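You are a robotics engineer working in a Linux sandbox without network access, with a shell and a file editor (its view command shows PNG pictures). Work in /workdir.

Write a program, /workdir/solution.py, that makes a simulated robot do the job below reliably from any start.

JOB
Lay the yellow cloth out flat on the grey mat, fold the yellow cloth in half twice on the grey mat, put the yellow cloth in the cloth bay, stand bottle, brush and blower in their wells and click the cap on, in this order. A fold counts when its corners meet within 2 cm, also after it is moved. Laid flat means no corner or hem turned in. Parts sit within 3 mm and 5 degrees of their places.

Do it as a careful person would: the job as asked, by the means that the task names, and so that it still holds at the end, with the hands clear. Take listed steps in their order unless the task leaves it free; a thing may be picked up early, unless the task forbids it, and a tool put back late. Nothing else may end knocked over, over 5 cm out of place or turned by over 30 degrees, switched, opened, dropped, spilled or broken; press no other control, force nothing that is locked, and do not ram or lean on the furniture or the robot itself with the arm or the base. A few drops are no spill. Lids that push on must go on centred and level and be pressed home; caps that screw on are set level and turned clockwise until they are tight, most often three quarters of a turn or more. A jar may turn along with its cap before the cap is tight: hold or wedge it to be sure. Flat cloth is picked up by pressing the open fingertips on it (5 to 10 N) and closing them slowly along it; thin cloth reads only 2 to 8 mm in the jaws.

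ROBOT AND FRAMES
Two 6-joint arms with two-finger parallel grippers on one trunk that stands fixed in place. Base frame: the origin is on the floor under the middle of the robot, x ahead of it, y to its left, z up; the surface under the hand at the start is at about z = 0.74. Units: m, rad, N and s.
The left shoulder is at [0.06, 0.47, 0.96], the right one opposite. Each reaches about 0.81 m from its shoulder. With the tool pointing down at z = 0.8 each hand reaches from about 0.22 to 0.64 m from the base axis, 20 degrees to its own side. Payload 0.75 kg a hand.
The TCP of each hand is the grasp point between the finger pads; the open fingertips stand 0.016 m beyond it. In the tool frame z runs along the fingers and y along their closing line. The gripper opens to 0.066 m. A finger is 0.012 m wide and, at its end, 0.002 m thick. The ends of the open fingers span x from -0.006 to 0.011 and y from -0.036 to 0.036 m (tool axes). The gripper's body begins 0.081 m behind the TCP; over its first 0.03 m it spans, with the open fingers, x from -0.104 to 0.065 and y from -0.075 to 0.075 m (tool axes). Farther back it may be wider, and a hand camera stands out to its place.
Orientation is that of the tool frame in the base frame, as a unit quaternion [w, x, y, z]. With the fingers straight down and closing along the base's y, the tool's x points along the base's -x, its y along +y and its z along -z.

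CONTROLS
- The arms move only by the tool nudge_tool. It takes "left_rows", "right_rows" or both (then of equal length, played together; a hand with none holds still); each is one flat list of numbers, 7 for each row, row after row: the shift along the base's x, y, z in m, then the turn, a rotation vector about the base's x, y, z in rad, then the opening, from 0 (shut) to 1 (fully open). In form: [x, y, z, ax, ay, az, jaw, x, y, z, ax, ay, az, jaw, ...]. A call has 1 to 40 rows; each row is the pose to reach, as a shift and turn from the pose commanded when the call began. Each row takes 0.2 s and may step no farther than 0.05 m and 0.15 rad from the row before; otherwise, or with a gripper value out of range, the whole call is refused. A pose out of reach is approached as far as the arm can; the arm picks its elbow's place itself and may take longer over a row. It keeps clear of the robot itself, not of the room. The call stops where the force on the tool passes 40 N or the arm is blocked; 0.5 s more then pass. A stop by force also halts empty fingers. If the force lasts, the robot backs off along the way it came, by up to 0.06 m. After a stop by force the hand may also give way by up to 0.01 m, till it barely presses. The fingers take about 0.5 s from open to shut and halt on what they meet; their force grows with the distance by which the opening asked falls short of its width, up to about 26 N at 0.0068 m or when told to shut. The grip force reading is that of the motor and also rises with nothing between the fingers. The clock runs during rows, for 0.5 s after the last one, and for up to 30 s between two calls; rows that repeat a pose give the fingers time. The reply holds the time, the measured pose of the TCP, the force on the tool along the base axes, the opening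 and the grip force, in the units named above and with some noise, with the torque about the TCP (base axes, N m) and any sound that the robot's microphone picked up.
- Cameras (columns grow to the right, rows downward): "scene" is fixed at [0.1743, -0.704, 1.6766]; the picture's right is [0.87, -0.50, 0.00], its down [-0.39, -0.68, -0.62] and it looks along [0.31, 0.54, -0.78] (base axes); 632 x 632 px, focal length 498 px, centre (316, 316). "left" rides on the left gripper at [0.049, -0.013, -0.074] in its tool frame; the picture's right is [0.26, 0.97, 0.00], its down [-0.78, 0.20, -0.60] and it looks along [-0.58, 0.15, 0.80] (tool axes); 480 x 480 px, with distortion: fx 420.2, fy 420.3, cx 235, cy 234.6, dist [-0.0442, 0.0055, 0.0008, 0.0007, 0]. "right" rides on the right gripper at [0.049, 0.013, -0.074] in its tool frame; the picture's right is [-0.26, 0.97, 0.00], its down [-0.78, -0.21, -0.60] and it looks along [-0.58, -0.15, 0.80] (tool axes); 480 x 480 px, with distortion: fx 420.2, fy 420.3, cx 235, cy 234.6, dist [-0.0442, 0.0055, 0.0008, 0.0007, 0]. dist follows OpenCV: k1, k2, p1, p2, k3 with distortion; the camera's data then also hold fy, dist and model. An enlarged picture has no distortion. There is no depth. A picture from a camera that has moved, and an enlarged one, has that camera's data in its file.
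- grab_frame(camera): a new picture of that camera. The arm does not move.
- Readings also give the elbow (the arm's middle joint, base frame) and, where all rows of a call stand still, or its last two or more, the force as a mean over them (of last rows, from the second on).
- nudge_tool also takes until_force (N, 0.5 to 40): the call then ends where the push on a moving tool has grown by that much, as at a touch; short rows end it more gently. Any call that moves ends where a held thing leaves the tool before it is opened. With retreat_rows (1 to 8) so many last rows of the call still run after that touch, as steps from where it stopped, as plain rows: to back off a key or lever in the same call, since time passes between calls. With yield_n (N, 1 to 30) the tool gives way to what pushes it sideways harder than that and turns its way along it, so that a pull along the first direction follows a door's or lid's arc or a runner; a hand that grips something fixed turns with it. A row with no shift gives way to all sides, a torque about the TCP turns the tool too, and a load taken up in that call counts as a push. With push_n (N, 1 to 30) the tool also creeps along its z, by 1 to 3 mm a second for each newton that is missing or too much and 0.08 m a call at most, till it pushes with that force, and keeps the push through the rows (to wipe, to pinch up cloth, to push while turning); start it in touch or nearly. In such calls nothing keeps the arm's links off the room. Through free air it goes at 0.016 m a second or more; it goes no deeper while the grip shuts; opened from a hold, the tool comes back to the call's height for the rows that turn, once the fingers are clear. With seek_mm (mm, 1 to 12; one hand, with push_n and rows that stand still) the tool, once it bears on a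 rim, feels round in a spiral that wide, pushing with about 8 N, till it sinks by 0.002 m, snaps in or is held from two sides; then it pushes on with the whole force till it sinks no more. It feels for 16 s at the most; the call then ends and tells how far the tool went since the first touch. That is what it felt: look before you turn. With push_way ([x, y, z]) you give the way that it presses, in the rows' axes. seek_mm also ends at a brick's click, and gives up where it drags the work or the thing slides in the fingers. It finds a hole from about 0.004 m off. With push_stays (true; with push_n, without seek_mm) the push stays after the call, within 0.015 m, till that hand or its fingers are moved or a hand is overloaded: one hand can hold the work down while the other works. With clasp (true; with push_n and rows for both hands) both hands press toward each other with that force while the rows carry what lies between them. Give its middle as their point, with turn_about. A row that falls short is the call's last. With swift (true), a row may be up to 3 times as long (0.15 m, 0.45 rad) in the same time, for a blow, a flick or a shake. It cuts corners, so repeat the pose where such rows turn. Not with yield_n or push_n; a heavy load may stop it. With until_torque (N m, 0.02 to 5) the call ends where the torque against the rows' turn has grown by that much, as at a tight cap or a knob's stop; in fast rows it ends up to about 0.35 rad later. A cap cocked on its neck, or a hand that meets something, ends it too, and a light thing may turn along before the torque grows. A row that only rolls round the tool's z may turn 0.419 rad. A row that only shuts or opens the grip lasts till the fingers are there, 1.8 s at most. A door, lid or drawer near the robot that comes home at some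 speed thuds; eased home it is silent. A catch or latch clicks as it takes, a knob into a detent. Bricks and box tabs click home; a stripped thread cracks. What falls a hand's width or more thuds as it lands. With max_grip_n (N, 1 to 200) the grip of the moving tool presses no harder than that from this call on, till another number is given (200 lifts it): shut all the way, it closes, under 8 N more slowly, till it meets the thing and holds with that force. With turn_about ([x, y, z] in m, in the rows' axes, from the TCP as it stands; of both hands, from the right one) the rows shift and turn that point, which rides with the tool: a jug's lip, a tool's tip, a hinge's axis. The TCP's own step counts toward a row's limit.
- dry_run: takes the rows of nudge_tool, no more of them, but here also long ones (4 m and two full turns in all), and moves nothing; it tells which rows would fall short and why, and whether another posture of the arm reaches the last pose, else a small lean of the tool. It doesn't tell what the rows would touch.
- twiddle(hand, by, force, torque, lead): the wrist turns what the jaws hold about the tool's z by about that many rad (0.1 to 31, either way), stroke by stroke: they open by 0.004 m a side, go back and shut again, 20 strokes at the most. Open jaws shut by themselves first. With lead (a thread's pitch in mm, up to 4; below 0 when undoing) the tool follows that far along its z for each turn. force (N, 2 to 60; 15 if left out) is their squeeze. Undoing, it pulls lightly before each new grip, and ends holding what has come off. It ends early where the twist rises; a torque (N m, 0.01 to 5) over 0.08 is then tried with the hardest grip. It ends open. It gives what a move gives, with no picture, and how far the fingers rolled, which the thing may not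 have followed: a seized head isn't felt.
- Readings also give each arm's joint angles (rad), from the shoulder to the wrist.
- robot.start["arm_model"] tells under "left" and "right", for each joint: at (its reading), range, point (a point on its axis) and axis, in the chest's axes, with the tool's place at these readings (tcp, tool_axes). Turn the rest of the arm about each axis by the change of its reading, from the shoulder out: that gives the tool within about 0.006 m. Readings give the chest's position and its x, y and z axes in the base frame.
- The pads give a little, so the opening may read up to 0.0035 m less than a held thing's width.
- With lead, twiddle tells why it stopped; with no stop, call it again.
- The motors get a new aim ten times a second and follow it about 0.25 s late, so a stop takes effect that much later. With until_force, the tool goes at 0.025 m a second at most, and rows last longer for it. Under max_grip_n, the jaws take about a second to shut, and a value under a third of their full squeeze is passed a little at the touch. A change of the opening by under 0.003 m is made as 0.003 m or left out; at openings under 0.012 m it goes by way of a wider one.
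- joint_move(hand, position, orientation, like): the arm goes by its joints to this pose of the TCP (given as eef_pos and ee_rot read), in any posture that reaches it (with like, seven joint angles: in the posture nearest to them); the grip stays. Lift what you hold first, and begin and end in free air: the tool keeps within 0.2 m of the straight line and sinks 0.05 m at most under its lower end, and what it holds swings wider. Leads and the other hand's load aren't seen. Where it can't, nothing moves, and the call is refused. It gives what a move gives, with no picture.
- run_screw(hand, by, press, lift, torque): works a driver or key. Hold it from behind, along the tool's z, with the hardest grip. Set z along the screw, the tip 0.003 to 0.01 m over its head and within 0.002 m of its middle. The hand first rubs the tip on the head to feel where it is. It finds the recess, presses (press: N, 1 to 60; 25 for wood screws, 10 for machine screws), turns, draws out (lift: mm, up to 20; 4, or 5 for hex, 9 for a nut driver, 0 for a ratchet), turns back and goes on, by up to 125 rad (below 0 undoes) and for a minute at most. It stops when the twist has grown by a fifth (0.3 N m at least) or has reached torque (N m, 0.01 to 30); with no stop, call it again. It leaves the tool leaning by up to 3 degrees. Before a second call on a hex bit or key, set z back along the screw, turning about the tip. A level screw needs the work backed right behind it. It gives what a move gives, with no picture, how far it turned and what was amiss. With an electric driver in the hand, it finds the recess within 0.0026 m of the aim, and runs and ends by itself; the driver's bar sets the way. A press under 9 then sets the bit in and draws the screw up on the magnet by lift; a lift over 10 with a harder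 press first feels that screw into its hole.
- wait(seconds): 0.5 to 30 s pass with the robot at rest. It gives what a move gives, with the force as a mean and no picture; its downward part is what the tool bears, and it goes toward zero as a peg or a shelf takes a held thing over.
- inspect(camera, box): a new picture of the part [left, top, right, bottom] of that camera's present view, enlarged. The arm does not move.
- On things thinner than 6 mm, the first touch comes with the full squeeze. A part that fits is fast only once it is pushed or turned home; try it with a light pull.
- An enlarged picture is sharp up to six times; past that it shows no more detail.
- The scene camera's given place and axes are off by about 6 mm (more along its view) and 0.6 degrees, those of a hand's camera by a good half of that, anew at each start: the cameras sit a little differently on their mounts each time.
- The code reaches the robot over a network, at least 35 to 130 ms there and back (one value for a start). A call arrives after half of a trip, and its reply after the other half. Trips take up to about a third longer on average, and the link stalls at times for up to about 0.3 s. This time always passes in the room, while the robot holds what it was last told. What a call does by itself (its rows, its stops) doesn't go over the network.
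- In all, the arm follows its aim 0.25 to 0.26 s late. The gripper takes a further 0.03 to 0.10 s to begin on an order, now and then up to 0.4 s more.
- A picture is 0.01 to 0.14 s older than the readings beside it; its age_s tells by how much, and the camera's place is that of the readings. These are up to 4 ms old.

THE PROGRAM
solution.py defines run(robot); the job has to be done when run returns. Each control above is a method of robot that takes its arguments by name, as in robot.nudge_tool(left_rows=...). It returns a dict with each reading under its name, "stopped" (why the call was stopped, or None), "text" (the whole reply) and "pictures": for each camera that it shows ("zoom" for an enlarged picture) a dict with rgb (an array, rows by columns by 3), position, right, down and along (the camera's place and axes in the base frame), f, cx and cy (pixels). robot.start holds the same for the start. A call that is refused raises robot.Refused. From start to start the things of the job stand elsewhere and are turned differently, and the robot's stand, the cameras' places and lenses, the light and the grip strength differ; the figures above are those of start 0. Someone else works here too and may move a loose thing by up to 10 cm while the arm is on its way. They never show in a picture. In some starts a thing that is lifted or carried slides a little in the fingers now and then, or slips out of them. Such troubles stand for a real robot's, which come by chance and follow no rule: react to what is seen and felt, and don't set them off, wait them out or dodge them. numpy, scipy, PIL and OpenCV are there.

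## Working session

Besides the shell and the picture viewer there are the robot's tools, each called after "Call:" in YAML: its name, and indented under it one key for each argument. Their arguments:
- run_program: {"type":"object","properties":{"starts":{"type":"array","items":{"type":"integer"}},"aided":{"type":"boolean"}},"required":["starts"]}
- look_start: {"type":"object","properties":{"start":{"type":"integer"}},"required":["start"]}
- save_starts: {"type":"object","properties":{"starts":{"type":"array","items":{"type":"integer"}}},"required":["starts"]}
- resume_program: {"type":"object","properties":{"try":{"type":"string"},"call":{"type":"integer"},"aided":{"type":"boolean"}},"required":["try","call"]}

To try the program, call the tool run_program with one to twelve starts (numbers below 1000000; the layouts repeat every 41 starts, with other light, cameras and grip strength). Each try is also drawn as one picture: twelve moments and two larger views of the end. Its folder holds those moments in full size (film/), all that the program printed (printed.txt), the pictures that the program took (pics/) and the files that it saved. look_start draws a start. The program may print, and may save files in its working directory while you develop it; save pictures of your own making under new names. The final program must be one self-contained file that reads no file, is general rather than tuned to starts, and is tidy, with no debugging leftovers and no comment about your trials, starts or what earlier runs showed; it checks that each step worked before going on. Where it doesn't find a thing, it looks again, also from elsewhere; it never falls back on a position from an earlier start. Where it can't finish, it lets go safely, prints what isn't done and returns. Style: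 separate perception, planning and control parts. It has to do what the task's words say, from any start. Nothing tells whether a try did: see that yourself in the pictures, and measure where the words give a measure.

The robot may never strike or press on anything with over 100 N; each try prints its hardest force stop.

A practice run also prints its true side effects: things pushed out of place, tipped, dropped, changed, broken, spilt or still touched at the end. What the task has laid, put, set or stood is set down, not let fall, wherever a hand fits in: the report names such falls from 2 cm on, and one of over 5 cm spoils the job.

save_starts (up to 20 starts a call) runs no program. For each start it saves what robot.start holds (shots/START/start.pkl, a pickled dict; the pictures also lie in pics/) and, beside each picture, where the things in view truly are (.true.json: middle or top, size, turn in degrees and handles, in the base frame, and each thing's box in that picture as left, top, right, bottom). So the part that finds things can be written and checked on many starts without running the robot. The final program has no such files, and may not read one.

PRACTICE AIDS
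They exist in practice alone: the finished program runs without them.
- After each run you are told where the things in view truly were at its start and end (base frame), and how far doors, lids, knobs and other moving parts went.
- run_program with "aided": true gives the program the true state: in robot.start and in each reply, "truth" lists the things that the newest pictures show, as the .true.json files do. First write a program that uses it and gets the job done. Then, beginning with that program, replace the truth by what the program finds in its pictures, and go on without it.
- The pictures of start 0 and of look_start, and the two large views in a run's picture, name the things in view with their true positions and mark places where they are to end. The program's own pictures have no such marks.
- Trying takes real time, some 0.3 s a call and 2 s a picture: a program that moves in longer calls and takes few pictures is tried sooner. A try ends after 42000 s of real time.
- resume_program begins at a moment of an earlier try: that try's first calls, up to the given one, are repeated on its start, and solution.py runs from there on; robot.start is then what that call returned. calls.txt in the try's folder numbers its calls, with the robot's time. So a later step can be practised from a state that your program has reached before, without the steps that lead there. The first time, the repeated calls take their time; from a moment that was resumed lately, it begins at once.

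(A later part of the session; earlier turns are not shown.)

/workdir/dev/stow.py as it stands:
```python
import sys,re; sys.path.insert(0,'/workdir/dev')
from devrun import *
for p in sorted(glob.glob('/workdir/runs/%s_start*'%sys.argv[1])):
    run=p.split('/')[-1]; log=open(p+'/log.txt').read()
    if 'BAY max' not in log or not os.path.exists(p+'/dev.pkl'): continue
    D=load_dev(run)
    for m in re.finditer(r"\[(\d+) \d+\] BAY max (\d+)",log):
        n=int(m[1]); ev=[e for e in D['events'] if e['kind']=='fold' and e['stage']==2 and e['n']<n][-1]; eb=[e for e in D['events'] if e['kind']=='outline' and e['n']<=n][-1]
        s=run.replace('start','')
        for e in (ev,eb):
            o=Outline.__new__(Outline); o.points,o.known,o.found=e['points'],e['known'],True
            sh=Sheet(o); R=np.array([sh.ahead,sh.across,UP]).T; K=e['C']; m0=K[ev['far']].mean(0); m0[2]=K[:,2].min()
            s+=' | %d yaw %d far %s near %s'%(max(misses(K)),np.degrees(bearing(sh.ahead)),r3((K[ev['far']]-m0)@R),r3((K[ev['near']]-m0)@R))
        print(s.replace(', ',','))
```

Call:
run_program:
  starts: [45,46,47,51,53,54,61,62,66,77,79,81]
  aided: true

```text
start 45: the program crashed; ended at 0 s after 0 calls; force stops 0; side effects: none; picture: runs/054_start45/film.png
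truly, at the start (base frame, m): yellow cloth middle [0.505, 0.271, 0.76], its own corners [[0.425, 0.334, 0.746], [0.443, 0.252, 0.741], [0.538, 0.158, 0.741], [0.524, 0.376, 0.741]], 20% lying open; grey mat top [0.485, -0.12, 0.74], turned -90.0 degrees; cloth bay top [0.473, -0.47, 0.752], turned -90.0 degrees; screen cleaner bottle middle [0.306, -0.376, 0.799], turned 45.0 degrees; red vent brush middle [0.329, -0.498, 0.79], turned -90.0 degrees; black dust blower middle [0.329, -0.565, 0.798], turned -90.0 degrees; blue spray cap middle [0.27, -0.447, 0.752], turned -90.0 degrees; cleaning board middle [0.467, -0.47, 0.744], turned -90.0 degrees; blue cleaning case middle [0.502, -0.47, 0.762], turned -90.0 degrees
truly, at the end (base frame, m): yellow cloth middle [0.505, 0.271, 0.76], its own corners [[0.425, 0.334, 0.746], [0.443, 0.252, 0.741], [0.538, 0.158, 0.741], [0.524, 0.376, 0.741]], 20% lying open; grey mat top [0.485, -0.12, 0.74], turned -90.0 degrees; cloth bay top [0.473, -0.47, 0.752], turned -90.0 degrees; screen cleaner bottle middle [0.306, -0.376, 0.799], turned 45.0 degrees; red vent brush middle [0.329, -0.498, 0.79], turned -90.0 degrees; black dust blower middle [0.329, -0.565, 0.798], turned -90.0 degrees; blue spray cap middle [0.27, -0.447, 0.752], turned -90.0 degrees; cleaning board middle [0.467, -0.47, 0.744], turned -90.0 degrees; blue cleaning case middle [0.502, -0.47, 0.762], turned -90.0 degrees
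None 04:12:36
Traceback (most recent call last):
  File "solution.py", line 14, in run
    finally: d.save()
             ~~~~~~^^
  File "/workdir/dev/devrun.py", line 50, in save
    cal=s.rig.calibration; lf=s.rig.room.leaflet
        ^^^^^^^^^^^^^^^^^
AttributeError: 'NoneType' object has no attribute 'calibration'

start 46: the program crashed; ended at 0 s after 0 calls; force stops 0; side effects: none; picture: runs/054_start46/film.png
truly, at the start (base frame, m): yellow cloth middle [0.557, 0.2, 0.76], its own corners [[0.458, 0.252, 0.748], [0.492, 0.177, 0.741], [0.633, 0.125, 0.741], [0.574, 0.313, 0.741]], 23% lying open; grey mat top [0.485, -0.12, 0.74], turned -90.0 degrees; cloth bay top [0.473, -0.47, 0.752], turned -90.0 degrees; screen cleaner bottle middle [0.288, -0.274, 0.756], turned 1.0 degrees; red vent brush middle [0.31, -0.492, 0.79], turned 47.0 degrees; black dust blower middle [0.329, -0.565, 0.798], turned -90.0 degrees; blue spray cap middle [0.415, -0.32, 0.752], turned 3.0 degrees; cleaning board middle [0.467, -0.47, 0.744], turned -90.0 degrees; blue cleaning case middle [0.502, -0.47, 0.762], turned -90.0 degrees
truly, at the end (base frame, m): yellow cloth middle [0.557, 0.2, 0.76], its own corners [[0.458, 0.252, 0.748], [0.492, 0.177, 0.741], [0.633, 0.125, 0.741], [0.574, 0.313, 0.741]], 23% lying open; grey mat top [0.485, -0.12, 0.74], turned -90.0 degrees; cloth bay top [0.473, -0.47, 0.752], turned -90.0 degrees; screen cleaner bottle middle [0.288, -0.274, 0.756], turned 1.0 degrees; red vent brush middle [0.31, -0.492, 0.79], turned 47.0 degrees; black dust blower middle [0.329, -0.565, 0.798], turned -90.0 degrees; blue spray cap middle [0.415, -0.32, 0.752], turned 3.0 degrees; cleaning board middle [0.467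, -0.47, 0.744], turned -90.0 degrees; blue cleaning case middle [0.502, -0.47, 0.762], turned -90.0 degrees
None 04:11:56
Traceback (most recent call last):
  File "solution.py", line 14, in run
    finally: d.save()
             ~~~~~~^^
  File "/workdir/dev/devrun.py", line 50, in save
    cal=s.rig.calibration; lf=s.rig.room.leaflet
        ^^^^^^^^^^^^^^^^^
AttributeError: 'NoneType' object has no attribute 'calibration'

start 47: the program crashed; ended at 0 s after 0 calls; force stops 0; side effects: none; picture: runs/054_start47/film.png
truly, at the start (base frame, m): yellow cloth middle [0.553, 0.305, 0.758], its own corners [[0.424, 0.319, 0.754], [0.484, 0.25, 0.743], [0.631, 0.258, 0.742], [0.585, 0.437, 0.741]], 28% lying open; grey mat top [0.485, -0.07, 0.74], turned -90.0 degrees; cloth bay top [0.473, -0.42, 0.752], turned -90.0 degrees; screen cleaner bottle middle [0.339, -0.218, 0.756], turned 177.0 degrees; red vent brush middle [0.305, -0.449, 0.79], turned -112.0 degrees; black dust blower middle [0.335, -0.544, 0.798], turned 93.0 degrees; blue spray cap middle [0.329, -0.39, 0.762], turned -90.0 degrees; cleaning board middle [0.467, -0.42, 0.744], turned -90.0 degrees; blue cleaning case middle [0.502, -0.42, 0.762], turned -90.0 degrees; white lead plug middle [0.596, -0.593, 0.752], turned 0.0 degrees; leaflet middle [0.807, -0.118, 0.873], turned -93.0 degrees
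truly, at the end (base frame, m): yellow cloth middle [0.553, 0.305, 0.758], its own corners [[0.424, 0.319, 0.754], [0.484, 0.25, 0.743], [0.631, 0.258, 0.742], [0.585, 0.437, 0.741]], 28% lying open; grey mat top [0.485, -0.07, 0.74], turned -90.0 degrees; cloth bay top [0.473, -0.42, 0.752], turned -90.0 degrees; screen cleaner bottle middle [0.339, -0.218, 0.756], turned 177.0 degrees; red vent brush middle [0.305, -0.449, 0.79], turned -112.0 degrees; black dust blower middle [0.335, -0.544, 0.798], turned 93.0 degrees; blue spray cap middle [0.329, -0.39, 0.762], turned -90.0 degrees; cleaning board middle [0.467, -0.42, 0.744], turned -90.0 degrees; blue cleaning case middle [0.502, -0.42, 0.762], turned -90.0 degrees; white lead plug middle [0.596, -0.593, 0.752], turned 0.0 degrees; leaflet middle [0.807, -0.118, 0.873], turned -93.0 degrees
None 04:12:33
Traceback (most recent call last):
  File "solution.py", line 14, in run
    finally: d.save()
             ~~~~~~^^
  File "/workdir/dev/devrun.py", line 50, in save
    cal=s.rig.calibration; lf=s.rig.room.leaflet
        ^^^^^^^^^^^^^^^^^
AttributeError: 'NoneType' object has no attribute 'calibration'

start 51: the program crashed; ended at 0 s after 0 calls; force stops 0; side effects: none; picture: runs/054_start51/film.png
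truly, at the start (base frame, m): yellow cloth middle [0.464, 0.261, 0.76], its own corners [[0.377, 0.327, 0.753], [0.397, 0.269, 0.741], [0.473, 0.144, 0.741], [0.481, 0.348, 0.755]], 22% lying open; grey mat top [0.435, -0.07, 0.74], turned -90.0 degrees; cloth bay top [0.423, -0.42, 0.752], turned -90.0 degrees; screen cleaner bottle middle [0.279, -0.325, 0.799], turned -90.0 degrees; red vent brush middle [0.279, -0.448, 0.79], turned -90.0 degrees; black dust blower middle [0.283, -0.547, 0.798], turned -178.0 degrees; blue spray cap middle [0.274, -0.375, 0.762], turned 98.0 degrees; cleaning board middle [0.417, -0.42, 0.744], turned -90.0 degrees; blue cleaning case middle [0.452, -0.42, 0.762], turned -90.0 degrees
truly, at the end (base frame, m): yellow cloth middle [0.464, 0.261, 0.76], its own corners [[0.377, 0.327, 0.753], [0.397, 0.269, 0.741], [0.473, 0.144, 0.741], [0.481, 0.348, 0.755]], 22% lying open; grey mat top [0.435, -0.07, 0.74], turned -90.0 degrees; cloth bay top [0.423, -0.42, 0.752], turned -90.0 degrees; screen cleaner bottle middle [0.279, -0.325, 0.799], turned -90.0 degrees; red vent brush middle [0.279, -0.448, 0.79], turned -90.0 degrees; black dust blower middle [0.283, -0.547, 0.798], turned -178.0 degrees; blue spray cap middle [0.274, -0.375, 0.762], turned 98.0 degrees; cleaning board middle [0.417, -0.42, 0.744], turned -90.0 degrees; blue cleaning case middle [0.452, -0.42, 0.762], turned -90.0 degrees
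None 04:12:37
Traceback (most recent call last):
  File "solution.py", line 14, in run
    finally: d.save()
             ~~~~~~^^
  File "/workdir/dev/devrun.py", line 50, in save
    cal=s.rig.calibration; lf=s.rig.room.leaflet
        ^^^^^^^^^^^^^^^^^
AttributeError: 'NoneType' object has no attribute 'calibration'

start 53: the program crashed; ended at 0 s after 0 calls; force stops 0; side effects: none; picture: runs/054_start53/film.png
truly, at the start (base frame, m): yellow cloth middle [0.496, 0.2, 0.758], its own corners [[0.405, 0.276, 0.748], [0.415, 0.19, 0.741], [0.523, 0.085, 0.742], [0.531, 0.287, 0.768]], 25% lying open; grey mat top [0.485, -0.12, 0.74], turned -90.0 degrees; cloth bay top [0.473, -0.47, 0.752], turned -90.0 degrees; screen cleaner bottle middle [0.329, -0.436, 0.799], turned -13.0 degrees; red vent brush middle [0.329, -0.498, 0.79], turned -90.0 degrees; black dust blower middle [0.329, -0.565, 0.798], turned -90.0 degrees; blue spray cap middle [0.273, -0.353, 0.752], turned 89.0 degrees; cleaning board middle [0.467, -0.47, 0.744], turned -90.0 degrees; blue cleaning case middle [0.502, -0.47, 0.762], turned -90.0 degrees
truly, at the end (base frame, m): yellow cloth middle [0.496, 0.2, 0.758], its own corners [[0.405, 0.276, 0.748], [0.415, 0.19, 0.741], [0.523, 0.085, 0.742], [0.531, 0.287, 0.768]], 25% lying open; grey mat top [0.485, -0.12, 0.74], turned -90.0 degrees; cloth bay top [0.473, -0.47, 0.752], turned -90.0 degrees; screen cleaner bottle middle [0.329, -0.436, 0.799], turned -13.0 degrees; red vent brush middle [0.329, -0.498, 0.79], turned -90.0 degrees; black dust blower middle [0.329, -0.565, 0.798], turned -90.0 degrees; blue spray cap middle [0.273, -0.353, 0.752], turned 89.0 degrees; cleaning board middle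 [0.467, -0.47, 0.744], turned -90.0 degrees; blue cleaning case middle [0.502, -0.47, 0.762], turned -90.0 degrees
None 04:11:56
Traceback (most recent call last):
  File "solution.py", line 14, in run
    finally: d.save()
             ~~~~~~^^
  File "/workdir/dev/devrun.py", line 50, in save
    cal=s.rig.calibration; lf=s.rig.room.leaflet
        ^^^^^^^^^^^^^^^^^
AttributeError: 'NoneType' object has no attribute 'calibration'

start 54: the program crashed; ended at 0 s after 0 calls; force stops 0; side effects: none; picture: runs/054_start54/film.png
truly, at the start (base frame, m): yellow cloth middle [0.495, 0.179, 0.758], its own corners [[0.402, 0.247, 0.741], [0.406, 0.154, 0.741], [0.58, 0.13, 0.741], [0.496, 0.273, 0.744]], 23% lying open; cloth bay top [0.473, -0.47, 0.752], turned -90.0 degrees; screen cleaner bottle middle [0.332, -0.35, 0.799], turned 47.0 degrees; red vent brush middle [0.3, -0.515, 0.79], turned 78.0 degrees; black dust blower middle [0.331, -0.586, 0.798], turned -2.0 degrees; blue spray cap middle [0.31, -0.463, 0.762], turned 76.0 degrees; cleaning board middle [0.467, -0.47, 0.744], turned -90.0 degrees; blue cleaning case middle [0.502, -0.47, 0.762], turned -90.0 degrees
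truly, at the end (base frame, m): yellow cloth middle [0.495, 0.179, 0.758], its own corners [[0.402, 0.247, 0.741], [0.406, 0.154, 0.741], [0.58, 0.13, 0.741], [0.496, 0.273, 0.744]], 23% lying open; cloth bay top [0.473, -0.47, 0.752], turned -90.0 degrees; screen cleaner bottle middle [0.332, -0.35, 0.799], turned 47.0 degrees; red vent brush middle [0.3, -0.515, 0.79], turned 78.0 degrees; black dust blower middle [0.331, -0.586, 0.798], turned -2.0 degrees; blue spray cap middle [0.31, -0.463, 0.762], turned 76.0 degrees; cleaning board middle [0.467, -0.47, 0.744], turned -90.0 degrees; blue cleaning case middle [0.502, -0.47, 0.762], turned -90.0 degrees
None 04:12:34
Traceback (most recent call last):
  File "solution.py", line 14, in run
    finally: d.save()
             ~~~~~~^^
  File "/workdir/dev/devrun.py", line 50, in save
    cal=s.rig.calibration; lf=s.rig.room.leaflet
        ^^^^^^^^^^^^^^^^^
AttributeError: 'NoneType' object has no attribute 'calibration'

start 61: the program crashed; ended at 0 s after 0 calls; force stops 0; side effects: none; picture: runs/054_start61/film.png
truly, at the start (base frame, m): yellow cloth middle [0.584, 0.184, 0.76], its own corners [[0.496, 0.238, 0.745], [0.521, 0.181, 0.741], [0.649, 0.098, 0.741], [0.567, 0.279, 0.741]], 20% lying open; cloth bay top [0.473, -0.47, 0.752], turned -90.0 degrees; screen cleaner bottle middle [0.383, -0.265, 0.756], turned 3.0 degrees; red vent brush middle [0.329, -0.498, 0.79], turned -90.0 degrees; black dust blower middle [0.332, -0.578, 0.798], turned 11.0 degrees; blue spray cap middle [0.308, -0.355, 0.762], turned 115.0 degrees; cleaning board middle [0.467, -0.47, 0.744], turned -90.0 degrees; blue cleaning case middle [0.502, -0.47, 0.762], turned -90.0 degrees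; white lead plug middle [0.596, -0.643, 0.752], turned 0.0 degrees
truly, at the end (base frame, m): yellow cloth middle [0.584, 0.184, 0.76], its own corners [[0.496, 0.238, 0.745], [0.521, 0.181, 0.741], [0.649, 0.098, 0.741], [0.567, 0.279, 0.741]], 20% lying open; cloth bay top [0.473, -0.47, 0.752], turned -90.0 degrees; screen cleaner bottle middle [0.383, -0.265, 0.756], turned 3.0 degrees; red vent brush middle [0.329, -0.498, 0.79], turned -90.0 degrees; black dust blower middle [0.332, -0.578, 0.798], turned 11.0 degrees; blue spray cap middle [0.308, -0.355, 0.762], turned 115.0 degrees; cleaning board middle [0.467, -0.47, 0.744], turned -90.0 degrees; blue cleaning case middle [0.502, -0.47, 0.762], turned -90.0 degrees; white lead plug middle [0.596, -0.643, 0.752], turned 0.0 degrees
None 04:11:56
Traceback (most recent call last):
  File "solution.py", line 14, in run
    finally: d.save()
             ~~~~~~^^
  File "/workdir/dev/devrun.py", line 50, in save
    cal=s.rig.calibration; lf=s.rig.room.leaflet
        ^^^^^^^^^^^^^^^^^
AttributeError: 'NoneType' object has no attribute 'calibration'

start 62: the program crashed; ended at 0 s after 0 calls; force stops 0; side effects: none; picture: runs/054_start62/film.png
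truly, at the start (base frame, m): yellow cloth middle [0.537, 0.246, 0.76], its own corners [[0.436, 0.288, 0.747], [0.462, 0.229, 0.741], [0.6, 0.133, 0.741], [0.527, 0.334, 0.741]], 23% lying open; cloth bay top [0.473, -0.47, 0.752], turned -90.0 degrees; screen cleaner bottle middle [0.301, -0.425, 0.799], turned 69.0 degrees; red vent brush middle [0.404, -0.645, 0.75], turned 6.0 degrees; black dust blower middle [0.306, -0.556, 0.798], turned -81.0 degrees; blue spray cap middle [0.307, -0.489, 0.762], turned 88.0 degrees; cleaning board middle [0.467, -0.47, 0.744], turned -90.0 degrees; blue cleaning case middle [0.502, -0.47, 0.762], turned -90.0 degrees; leaflet middle [0.768, -0.042, 0.873], turned -79.0 degrees
truly, at the end (base frame, m): yellow cloth middle [0.537, 0.246, 0.76], its own corners [[0.436, 0.288, 0.747], [0.462, 0.229, 0.741], [0.6, 0.133, 0.741], [0.527, 0.334, 0.741]], 23% lying open; cloth bay top [0.473, -0.47, 0.752], turned -90.0 degrees; screen cleaner bottle middle [0.301, -0.425, 0.799], turned 69.0 degrees; red vent brush middle [0.404, -0.645, 0.75], turned 6.0 degrees; black dust blower middle [0.306, -0.556, 0.798], turned -81.0 degrees; blue spray cap middle [0.307, -0.489, 0.762], turned 88.0 degrees; cleaning board middle [0.467, -0.47, 0.744], turned -90.0 degrees; blue cleaning case middle [0.502, -0.47, 0.762], turned -90.0 degrees; leaflet middle [0.768, -0.042, 0.873], turned -79.0 degrees
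None 04:12:36
Traceback (most recent call last):
  File "solution.py", line 14, in run
    finally: d.save()
             ~~~~~~^^
  File "/workdir/dev/devrun.py", line 50, in save
    cal=s.rig.calibration; lf=s.rig.room.leaflet
        ^^^^^^^^^^^^^^^^^
AttributeError: 'NoneType' object has no attribute 'calibration'

start 66: the program crashed; ended at 0 s after 0 calls; force stops 0; side effects: none; picture: runs/054_start66/film.png
truly, at the start (base frame, m): yellow cloth middle [0.496, 0.224, 0.761], its own corners [[0.394, 0.264, 0.745], [0.444, 0.186, 0.742], [0.584, 0.169, 0.741], [0.485, 0.34, 0.741]], 21% lying open; grey mat top [0.485, -0.12, 0.74], turned -90.0 degrees; cloth bay top [0.473, -0.47, 0.752], turned -90.0 degrees; screen cleaner bottle middle [0.329, -0.375, 0.799], turned -90.0 degrees; red vent brush middle [0.379, -0.651, 0.75], turned 169.0 degrees; black dust blower middle [0.329, -0.565, 0.798], turned -90.0 degrees; blue spray cap middle [0.329, -0.44, 0.762], turned -90.0 degrees; cleaning board middle [0.467, -0.47, 0.744], turned -90.0 degrees; blue cleaning case middle [0.502, -0.47, 0.762], turned -90.0 degrees; white lead plug middle [0.596, -0.643, 0.752], turned 0.0 degrees
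truly, at the end (base frame, m): yellow cloth middle [0.496, 0.224, 0.761], its own corners [[0.394, 0.264, 0.745], [0.444, 0.186, 0.742], [0.584, 0.169, 0.741], [0.485, 0.34, 0.741]], 21% lying open; grey mat top [0.485, -0.12, 0.74], turned -90.0 degrees; cloth bay top [0.473, -0.47, 0.752], turned -90.0 degrees; screen cleaner bottle middle [0.329, -0.375, 0.799], turned -90.0 degrees; red vent brush middle [0.379, -0.651, 0.75], turned 169.0 degrees; black dust blower middle [0.329, -0.565, 0.798], turned -90.0 degrees; blue spray cap middle [0.329, -0.44, 0.762], turned -90.0 degrees; cleaning board middle [0.467, -0.47, 0.744], turned -90.0 degrees; blue cleaning case middle [0.502, -0.47, 0.762], turned -90.0 degrees; white lead plug middle [0.596, -0.643, 0.752], turned 0.0 degrees
None 04:11:56
Traceback (most recent call last):
  File "solution.py", line 14, in run
    finally: d.save()
             ~~~~~~^^
  File "/workdir/dev/devrun.py", line 50, in save
    cal=s.rig.calibration; lf=s.rig.room.leaflet
        ^^^^^^^^^^^^^^^^^
AttributeError: 'NoneType' object has no attribute 'calibration'

start 77: the program crashed; ended at 0 s after 0 calls; force stops 0; side effects: none; picture: runs/054_start77/film.png
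truly, at the start (base frame, m): yellow cloth middle [0.548, 0.181, 0.759], its own corners [[0.457, 0.236, 0.746], [0.485, 0.177, 0.741], [0.606, 0.067, 0.741], [0.577, 0.286, 0.741]], 22% lying open; grey mat top [0.485, -0.12, 0.74], turned -90.0 degrees; cloth bay top [0.473, -0.47, 0.752], turned -90.0 degrees; screen cleaner bottle middle [0.323, -0.357, 0.799], turned -59.0 degrees; red vent brush middle [0.329, -0.498, 0.79], turned -90.0 degrees; black dust blower middle [0.31, -0.593, 0.798], turned 0.0 degrees; blue spray cap middle [0.329, -0.44, 0.762], turned -90.0 degrees; cleaning board middle [0.467, -0.47, 0.744], turned -90.0 degrees; blue cleaning case middle [0.502, -0.47, 0.762], turned -90.0 degrees
truly, at the end (base frame, m): yellow cloth middle [0.548, 0.181, 0.759], its own corners [[0.457, 0.236, 0.746], [0.485, 0.177, 0.741], [0.606, 0.067, 0.741], [0.577, 0.286, 0.741]], 22% lying open; grey mat top [0.485, -0.12, 0.74], turned -90.0 degrees; cloth bay top [0.473, -0.47, 0.752], turned -90.0 degrees; screen cleaner bottle middle [0.323, -0.357, 0.799], turned -59.0 degrees; red vent brush middle [0.329, -0.498, 0.79], turned -90.0 degrees; black dust blower middle [0.31, -0.593, 0.798], turned 0.0 degrees; blue spray cap middle [0.329, -0.44, 0.762], turned -90.0 degrees; cleaning board middle [0.467, -0.47, 0.744], turned -90.0 degrees; blue cleaning case middle [0.502, -0.47, 0.762], turned -90.0 degrees
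None 04:12:36
Traceback (most recent call last):
  File "solution.py", line 14, in run
    finally: d.save()
             ~~~~~~^^
  File "/workdir/dev/devrun.py", line 50, in save
    cal=s.rig.calibration; lf=s.rig.room.leaflet
        ^^^^^^^^^^^^^^^^^
AttributeError: 'NoneType' object has no attribute 'calibration'

start 79: the program crashed; ended at 0 s after 0 calls; force stops 0; side effects: none; picture: runs/054_start79/film.png
truly, at the start (base frame, m): yellow cloth middle [0.383, 0.229, 0.76], its own corners [[0.298, 0.294, 0.752], [0.318, 0.241, 0.741], [0.396, 0.105, 0.742], [0.373, 0.314, 0.75]], 21% lying open; grey mat top [0.435, -0.07, 0.74], turned -90.0 degrees; cloth bay top [0.423, -0.42, 0.752], turned -90.0 degrees; screen cleaner bottle middle [0.282, -0.307, 0.799], turned 33.0 degrees; red vent brush middle [0.287, -0.442, 0.79], turned -96.0 degrees; black dust blower middle [0.279, -0.515, 0.798], turned -90.0 degrees; blue spray cap middle [0.279, -0.39, 0.762], turned -90.0 degrees; cleaning board middle [0.417, -0.42, 0.744], turned -90.0 degrees; blue cleaning case middle [0.452, -0.42, 0.762], turned -90.0 degrees; leaflet middle [0.757, -0.197, 0.873], turned -105.0 degrees
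truly, at the end (base frame, m): yellow cloth middle [0.383, 0.229, 0.76], its own corners [[0.298, 0.294, 0.752], [0.318, 0.241, 0.741], [0.396, 0.105, 0.742], [0.373, 0.314, 0.75]], 21% lying open; grey mat top [0.435, -0.07, 0.74], turned -90.0 degrees; cloth bay top [0.423, -0.42, 0.752], turned -90.0 degrees; screen cleaner bottle middle [0.282, -0.307, 0.799], turned 33.0 degrees; red vent brush middle [0.287, -0.442, 0.79], turned -96.0 degrees; black dust blower middle [0.279, -0.515, 0.798], turned -90.0 degrees; blue spray cap middle [0.279, -0.39, 0.762], turned -90.0 degrees; cleaning board middle [0.417, -0.42, 0.744], turned -90.0 degrees; blue cleaning case middle [0.452, -0.42, 0.762], turned -90.0 degrees; leaflet middle [0.757, -0.197, 0.873], turned -105.0 degrees
None 04:11:56
Traceback (most recent call last):
  File "solution.py", line 14, in run
    finally: d.save()
             ~~~~~~^^
  File "/workdir/dev/devrun.py", line 50, in save
    cal=s.rig.calibration; lf=s.rig.room.leaflet
        ^^^^^^^^^^^^^^^^^
AttributeError: 'NoneType' object has no attribute 'calibration'

start 81: the program crashed; ended at 0 s after 0 calls; force stops 0; side effects: none; picture: runs/054_start81/film.png
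truly, at the start (base frame, m): yellow cloth middle [0.479, 0.139, 0.757], its own corners [[0.36, 0.143, 0.751], [0.428, 0.074, 0.741], [0.59, 0.103, 0.741], [0.454, 0.246, 0.741]], 22% lying open; grey mat top [0.435, -0.17, 0.74], turned -90.0 degrees; cloth bay top [0.423, -0.52, 0.752], turned -90.0 degrees; screen cleaner bottle middle [0.256, -0.322, 0.756], turned -180.0 degrees; red vent brush middle [0.276, -0.527, 0.79], turned -168.0 degrees; black dust blower middle [0.279, -0.615, 0.798], turned -90.0 degrees; blue spray cap middle [0.262, -0.477, 0.762], turned -71.0 degrees; cleaning board middle [0.417, -0.52, 0.744], turned -90.0 degrees; blue cleaning case middle [0.452, -0.52, 0.762], turned -90.0 degrees; leaflet middle [0.77, -0.064, 0.873], turned -106.0 degrees
truly, at the end (base frame, m): yellow cloth middle [0.479, 0.139, 0.757], its own corners [[0.36, 0.143, 0.751], [0.428, 0.074, 0.741], [0.59, 0.103, 0.741], [0.454, 0.246, 0.741]], 22% lying open; grey mat top [0.435, -0.17, 0.74], turned -90.0 degrees; cloth bay top [0.423, -0.52, 0.752], turned -90.0 degrees; screen cleaner bottle middle [0.256, -0.322, 0.756], turned -180.0 degrees; red vent brush middle [0.276, -0.527, 0.79], turned -168.0 degrees; black dust blower middle [0.279, -0.615, 0.798], turned -90.0 degrees; blue spray cap middle [0.262, -0.477, 0.762], turned -71.0 degrees; cleaning board middle [0.417, -0.52, 0.744], turned -90.0 degrees; blue cleaning case middle [0.452, -0.52, 0.762], turned -90.0 degrees; leaflet middle [0.77, -0.064, 0.873], turned -106.0 degrees
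None 04:11:56
Traceback (most recent call last):
  File "solution.py", line 14, in run
    finally: d.save()
             ~~~~~~^^
  File "/workdir/dev/devrun.py", line 50, in save
    cal=s.rig.calibration; lf=s.rig.room.leaflet
        ^^^^^^^^^^^^^^^^^
AttributeError: 'NoneType' object has no attribute 'calibration'
```

```bash
cd /workdir; rm -rf runs/054_*; cd dev; cat seq.py; python stow.py 053; for s in 57 72 75 73 65 59; do echo == $s; grep -A40 "F2 max" ../runs/053_start$s/log.txt | grep -E "scooped|clamped square|lifted|carried|released|STOP" | head -8 | cut -c1-260; done
```

```text
"""python seq.py out RUN from to cols size"""
import sys; sys.path.insert(0,'/workdir/dev')
from devrun import *
T=[]
for a in sys.argv[4:]:
    run,lo,hi=a.split(':')[:3]; cams=(a.split(':')+['lrs'])[3]; D=load_dev(run.replace('_','_start'))
    T+=[(e['v'].rgb,f"{run} {e['clock']:.0f} {e['v'].camera}") for e in D['L'] if float(lo)<=e['clock']<=float(hi) and e['v'].camera[0] in cams]
montage([t[0] for t in T],sys.argv[1],int(sys.argv[2]),int(sys.argv[3]),[t[1] for t in T]); print(len(T))
053_57 | 11 yaw 8 far [[2,1,0],[-2,-1,1]] near [[6,-6,7],[8,-1,2]] | 122 yaw -9 far [[1,3,0],[-1,-3,2]] near [[89,-77,20],[92,-76,19]]
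053_59 | 41 yaw 5 far [[-6,15,0],[6,-15,0]] near [[1,6,3],[-11,23,2]] | 35 yaw 0 far [[-7,16,1],[7,-16,0]] near [[6,-3,5],[-2,13,2]]
053_65 | 28 yaw 9 far [[4,-2,0],[-4,2,5]] near [[15,-12,4],[9,-23,3]] | 29 yaw -3 far [[2,0,0],[-2,0,4]] near [[21,-11,2],[12,-25,0]]
053_72 | 16 yaw 1 far [[-1,3,0],[1,-3,0]] near [[-6,-9,10],[-7,5,7]] | 53 yaw -2 far [[-26,6,0],[26,-6,0]] near [[18,0,8],[24,-2,3]]
053_73 | 21 yaw -1 far [[3,-3,5],[-3,3,4]] near [[9,-14,7],[4,-10,0]] | 24 yaw -3 far [[3,-2,2],[-3,2,0]] near [[9,-12,5],[12,-17,0]]
053_75 | 29 yaw -1 far [[-1,2,3],[1,-2,0]] near [[9,-20,14],[9,-23,11]] | 71 yaw 1 far [[-12,16,24],[12,-16,0]] near [[20,-21,9],[26,-42,8]]
== 57
[310 471] scooped right [521, -114, 751] 0.0035 ([[570, 12, 743], [573, 14, 742], [579, 8, 748], [580, 12, 744]], 0.24)
[313 473] clamped square 0.0023 moved [[-2, -4, 0], [-2, -4, 0], [0, -8, -2], [0, -9, 0]]
[314 474] carried {'r': (2, 133, [528, -148, 767], 0.0023)} ([[566, -13, 747], [569, -10, 746], [584, -29, 746], [586, -26, 743]], 0.25)
[316 474] lifted 0.0023 [[-3, -28, 3], [-2, -28, 3], [7, -41, -4], [8, -43, -2]]
[317 481] carried {'r': (2, 131, [414, -567, 768], 0.0023)} ([[413, -372, 743], [416, -367, 741], [490, -460, 762], [492, -460, 761]], 0.3)
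[319 484] released ([[413, -372, 743], [416, -367, 741], [489, -460, 761], [492, -460, 760]], 0.31)
[344 521] carried {'r': (2, 61, [391, 149, 1066], 0.0083)} ([[388, 197, 742], [464, 186, 857], [423, 109, 1031], [403, 175, 794]], 0.13)
[347 524] carried {'r': (2, 60, [396, 128, 1045], 0.0085)} ([[386, 198, 748], [460, 165, 832], [426, 86, 1013], [416, 131, 771]], 0.16)
== 72
[295 447] scooped right [497, -118, 748] 0.0051 ([[585, -13, 743], [583, -7, 743], [579, -18, 753], [578, -5, 749]], 0.24)
[298 449] clamped square 0.0052 moved [[0, -4, 0], [0, -5, 0], [-2, 1, 0], [0, -4, -1]]
[299 451] carried {'r': (2, 129, [498, -154, 762], 0.0047)} ([[583, -50, 743], [582, -45, 743], [575, -51, 753], [576, -42, 748]], 0.23)
[301 451] lifted 0.0047 [[2, -42, 0], [1, -42, 0], [0, -36, 0], [2, -42, -2]]
[302 458] carried {'r': (1, 122, [474, -563, 767], 0.0047)} ([[562, -462, 753], [511, -448, 753], [554, -456, 761], [560, -459, 756]], 0.22)
[304 461] released ([[562, -462, 753], [511, -448, 753], [554, -456, 761], [560, -458, 756]], 0.23)
== 75
[400 595] scooped right [501, -129, 751] 0.0044 ([[575, -19, 745], [573, -14, 748], [580, -36, 759], [581, -41, 755]], 0.23)
[403 597] clamped square 0.0044 moved [[1, -7, 0], [1, -7, 0], [0, 0, -4], [3, -8, -4]]
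[404 598] carried {'r': (3, 120, [499, -164, 765], 0.0044)} ([[567, -52, 745], [565, -47, 748], [574, -63, 753], [578, -74, 751]], 0.23)
[406 598] lifted 0.0044 [[-3, -41, 0], [-3, -41, 0], [-3, -34, -6], [1, -42, -5]]
[407 604] carried {'r': (3, 120, [421, -465, 768], 0.0041)} ([[493, -357, 754], [470, -325, 778], [501, -362, 764], [508, -382, 762]], 0.25)
[409 607] released ([[493, -356, 754], [469, -325, 778], [501, -361, 763], [508, -382, 762]], 0.27)
== 73
[253 407] scooped right [504, -121, 747] 0.0061 ([[577, -10, 752], [581, -18, 754], [587, -29, 756], [584, -25, 748]], 0.23)
[263 420] scooped right [506, -120, 749] 0.0068 ([[577, -10, 752], [581, -17, 753], [588, -27, 755], [586, -25, 748]], 0.23)
[273 433] scooped right [502, -118, 748] 0.0068 ([[576, -10, 753], [581, -17, 754], [587, -28, 756], [585, -26, 748]], 0.23)
[276 436] clamped square 0.0068 moved [[-3, -2, 0], [-3, -4, -1], [-2, -2, 0], [1, -5, -1]]
[277 437] carried {'r': (2, 121, [501, -153, 760], 0.0061)} ([[571, -47, 751], [577, -53, 753], [583, -64, 754], [582, -63, 746]], 0.22)
[279 437] lifted 0.0061 [[-2, -39, 0], [-3, -41, -1], [-2, -39, -1], [2, -42, -2]]
[280 443] carried {'r': (3, 122, [421, -463, 767], 0.0065)} ([[493, -357, 761], [499, -362, 763], [504, -372, 765], [507, -377, 759]], 0.22)
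[282 446] released ([[493, -357, 760], [499, -362, 762], [504, -372, 765], [507, -377, 760]], 0.24)
== 65
[248 365] scooped right [503, -122, 749] 0.0063 ([[545, 10, 747], [553, 9, 742], [567, 4, 743], [561, -11, 744]], 0.25)
[258 377] scooped right [505, -122, 751] 0.0063 ([[544, 10, 747], [552, 9, 742], [566, 4, 743], [561, -11, 744]], 0.24)
[268 390] scooped right [500, -116, 748] 0.0051 ([[545, 9, 747], [553, 8, 742], [567, 3, 743], [561, -12, 744]], 0.23)
[271 392] clamped square 0.0048 moved [[2, -8, 1], [2, -8, 0], [3, -8, 1], [3, -7, 0]]
[272 394] carried {'r': (3, 119, [507, -153, 758], 0.0048)} ([[553, -31, 747], [561, -32, 742], [575, -37, 743], [569, -52, 743]], 0.23)
[274 394] lifted 0.0048 [[11, -45, 1], [11, -45, 0], [12, -45, 0], [11, -44, -1]]
[275 399] carried {'r': (3, 118, [472, -462, 767], 0.0045)} ([[544, -356, 758], [549, -356, 755], [567, -368, 757], [557, -381, 755]], 0.22)
[277 402] released ([[544, -355, 759], [549, -355, 755], [567, -367, 757], [557, -381, 755]], 0.26)
== 59
[251 405] scooped right [542, -102, 746] 0.0045 ([[615, -15, 741], [601, 14, 741], [608, 4, 746], [596, 21, 743]], 0.24)
[254 408] clamped square 0.0045 moved [[-2, 0, 0], [-1, 0, 0], [-2, -4, 2], [0, -2, 0]]
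[255 409] carried {'r': (0, 117, [546, -135, 762], 0.0042)} ([[614, -42, 741], [599, -14, 741], [608, -29, 744], [596, -10, 743]], 0.23)
[257 409] lifted 0.0042 [[-1, -29, 0], [0, -30, 0], [1, -37, 0], [2, -33, 0]]
[258 415] carried {'r': (0, 117, [468, -512, 769], 0.0042)} ([[548, -428, 753], [534, -396, 754], [547, -415, 758], [539, -399, 755]], 0.24)
[260 418] released ([[548, -428, 753], [534, -396, 754], [547, -415, 758], [539, -399, 755]], 0.26)
```

```bash
cd /workdir/dev; python seq.py /tmp/a.png 5 320 053_57:453:494 053_72:428:468 053_75:578:616
```

```text
47
```

View /tmp/a.png

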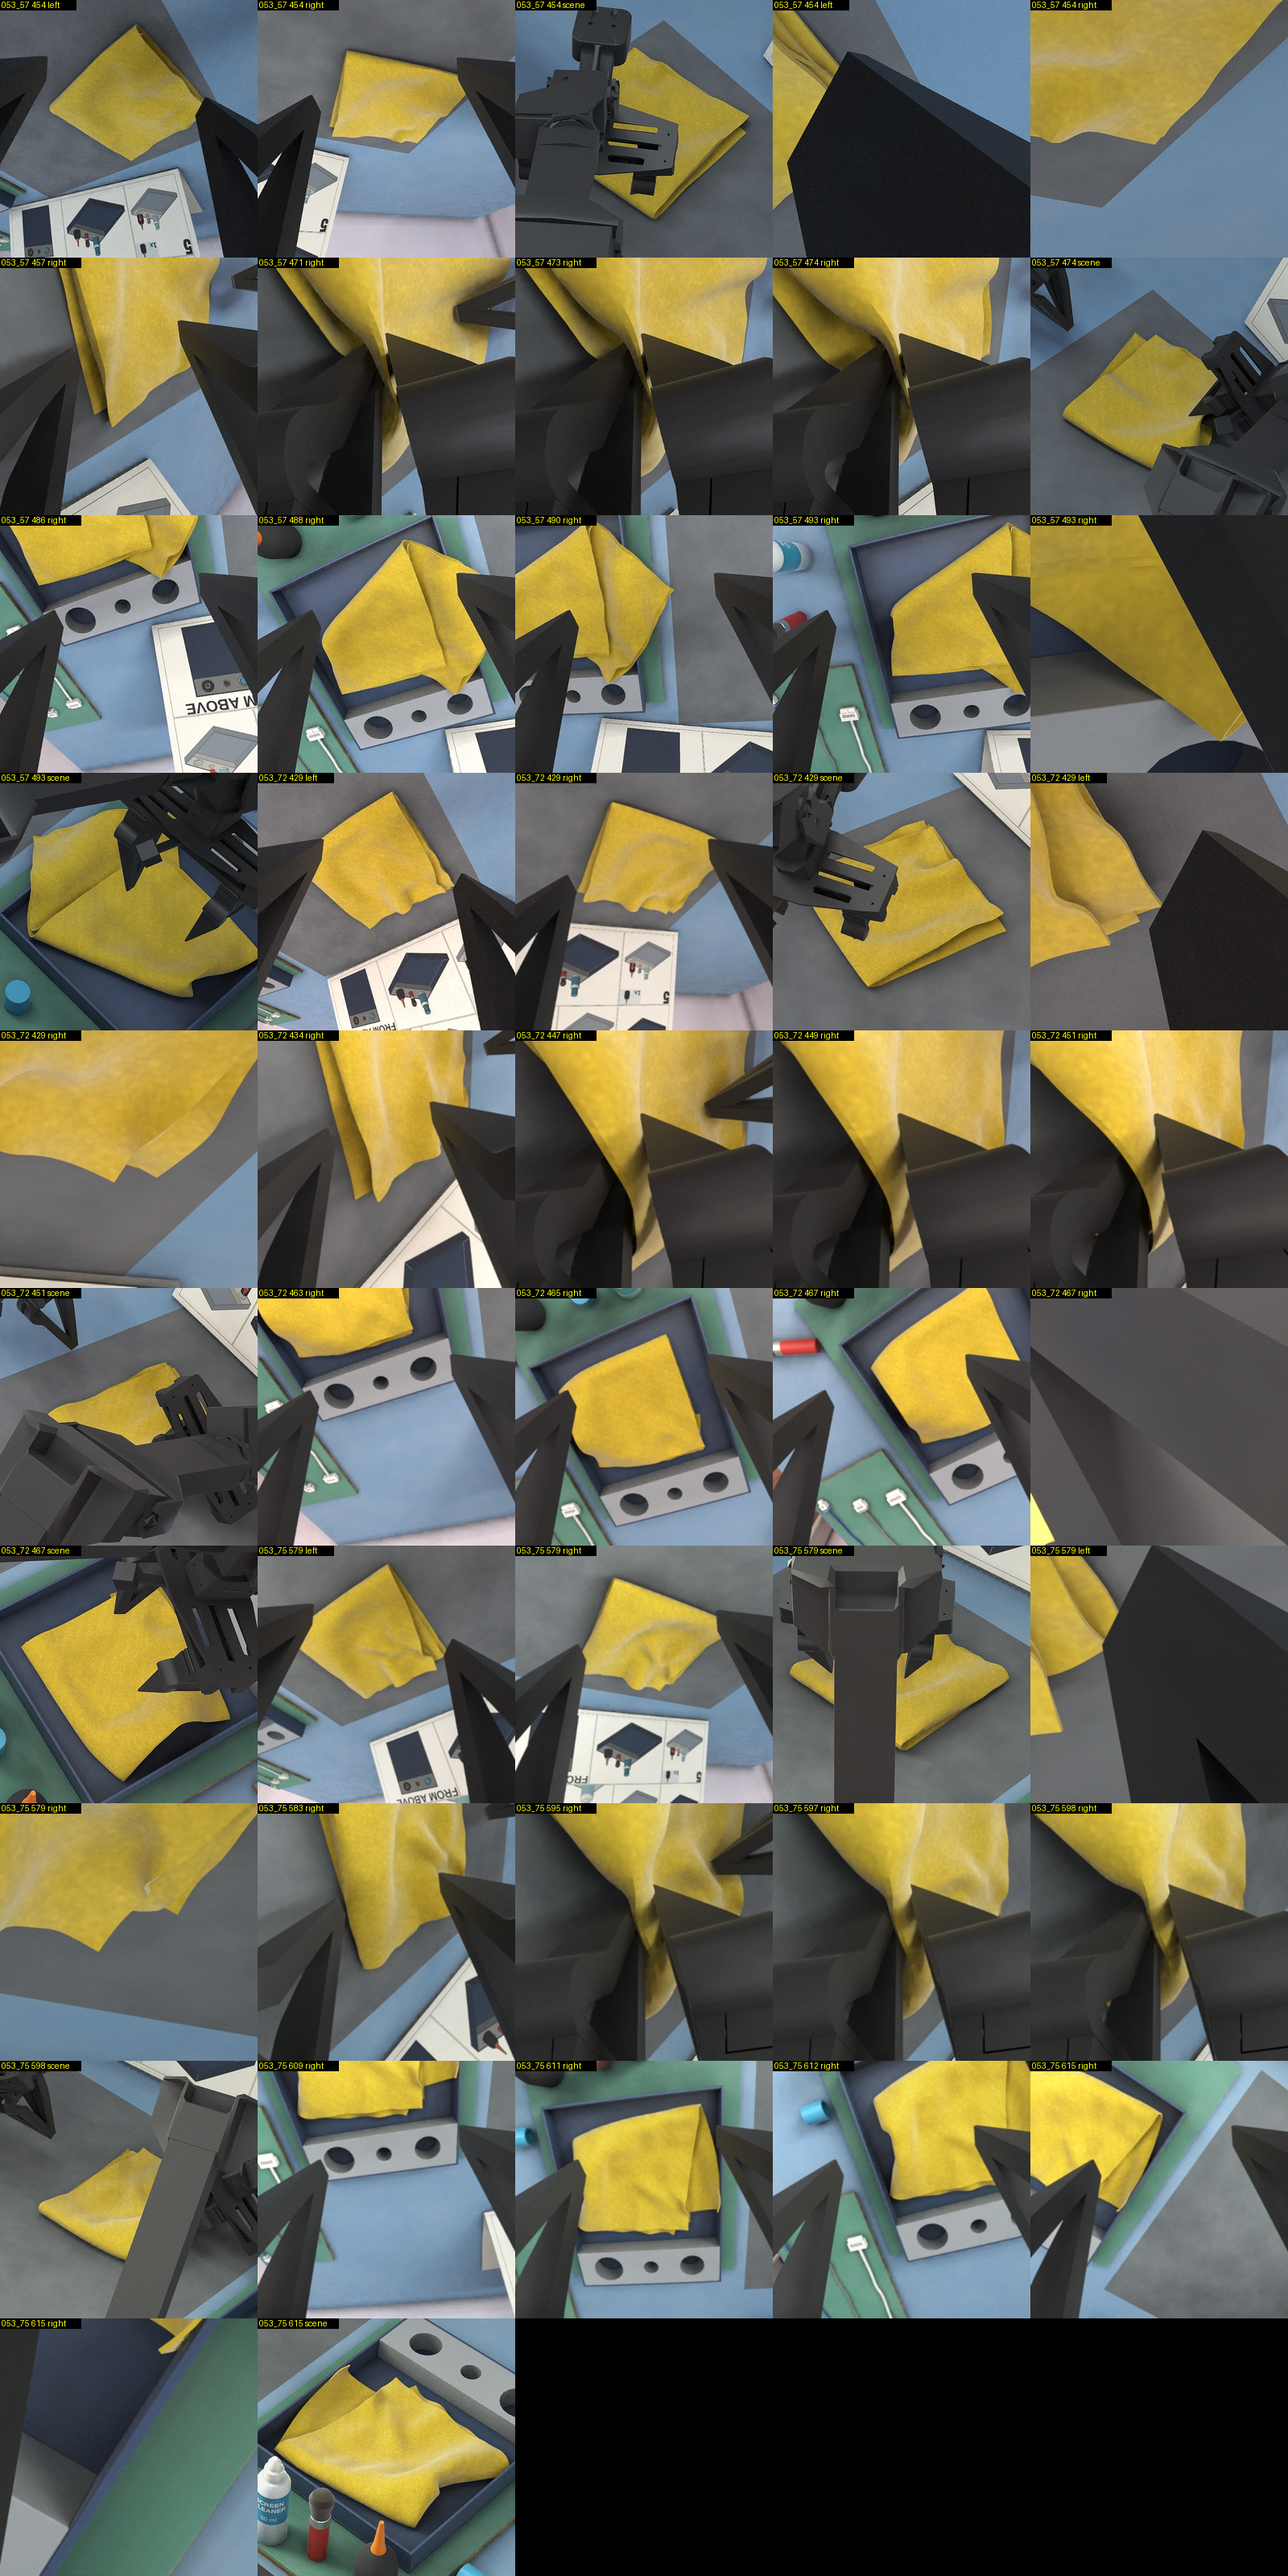

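```bash
cd /workdir; grep -A14 "FLAT" runs/053_start59/log.txt | cut -c1-330; ls dev | tr '\n' ' '; grep -n "CASE_TOP\|BAY_FLOOR\|BAY_HALF\|STRIP_WIDTH\|CLOTH_SIDE\|TIP\b" src/a_head.py
```

```text
[167 270] FLAT after 192 0.99 sides [315, 317, 313, 313] skew 0.9 z [1, 7, 1, 5] at [465, -85] 167
[170 278] overlap 0.97 248
[170 278] pinch {'l': ([467, 61, 740], (-1.56), (0.1), 0.55), 'r': ([471, -230, 740], (-1.56), (0.0), 0.55)}
[176 291] pinched {'l': (3, 143, [467, 58, 743], 0.0024), 'r': (0, 132, [476, -227, 743], 0.0063)} ([[607, -244, 747], [329, -250, 741], [322, 68, 744], [610, 72, 741]], 0.89)
[178 298] carried {'l': (3, 148, [302, 51, 920], 0.0024), 'r': (0, 111, [587, 49, 923], 0.0024)} ([[620, 69, 819], [610, 66, 786], [296, 52, 772], [307, 57, 773]], 0.13)
[179 299] hang {'l': (3, 147, [302, 52, 920], 0.0024), 'r': (0, 110, [588, 49, 923], 0.0024)} ([[621, 67, 820], [611, 63, 785], [296, 53, 772], [307, 59, 773]], 0.13)
[181 303] carried {'l': (2, 115, [302, -124, 751], 0.0024), 'r': (0, 114, [589, -124, 749], 0.0024)} ([[604, -11, 751], [593, 16, 744], [282, -12, 741], [291, -9, 745]], 0.45)
[183 306] released ([[608, -11, 751], [598, 16, 744], [285, -12, 741], [293, -9, 745]], 0.49)
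[189 314] outline area 0.51 ([[609, -11, 751], [598, 16, 744], [286, -12, 741], [294, -9, 745]], 0.49) [((1.0), 0, 124), ((0.5), 0, 11), ((0.84), 1, 1), ((1.0), 2, 2)]
[189 314]    sheet [326, 162, 320, 144] ragged 11 blunt [10, 7, 6, 1]
[189 314] F1 far/near [9, -28, 7] [8, 2, 4] sheet [326, 162, 320, 144] 11 excess 16 189
[204 338] scooped left [312, -25, 748] 0.0027 ([[609, -11, 751], [598, 16, 744], [296, -20, 748], [304, -8, 762]], 0.47)
[209 342] clamped: near-seen [[9, -8, 7], [18, 3, 22]] moved [[10, -8, 6], [11, 1, 17]] near-tip [[-16, 5, 0], [-7, 17, 15]] 0.0027
[209 342] pinch edge ([[610, -11, 751], [599, 16, 744], [297, -19, 747], [305, -7, 762]], 0.48)
[216 354] pinched {'l': (2, 16, [312, -22, 748], 0.0027), 'r': (2, 110, [318, -126, 742], 0.0036)} ([[610, -11, 751], [599, 16, 744], [297, -18, 748], [305, -6, 763]], 0.46)
__pycache__ base.py cal_16.pkl cal_2.pkl cal_20.pkl cal_24.pkl cal_3.pkl cal_38.pkl cal_7.pkl cal_9.pkl corners.py corners2.py devrun.py dogear.py dogear2.py ears.py edges.py exp.py f1num.py f1reg.py first.py first2.py fits.pkl hangnum.py hangs.py heap3.py heap4.py heap5.py heap6.py heaps.py heaps2.py job029.py jobs.py jobs_old.py late.py late2.py lib.py m1.png m2.png mock.py montage.py onmat.py pdata.py pics.py runner.py seq.py sheet.py shots.py show.py story.py stow.py sub.py summ.py swing.py t_c.py t_cal.py t_cloth.py t_f1.py t_f2.py t_find.py t_fing.py t_first.py t_fit.py t_geo.py t_hand.py t_hand2.py t_hand3.py t_kin.py t_kin2.py t_kin3.py t_lay.py t_p2.py t_parts.py t_pplan.py t_reach.py t_rel.py t_sag.py t_skew.py t_sq.py t_st.py vis.py way.py 24:BAY_FLOOR = 0.752
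25:CASE_TOP = 0.776
27:CLOTH_SIDE = 0.315
28:STRIP_WIDTH = 0.153  # of the cloth folded once
34:BAY_HALF = 0.099
50:TIP = np.array([0.004, 0.0, 0.016])  # middle of the fingertips in the tool frame
```

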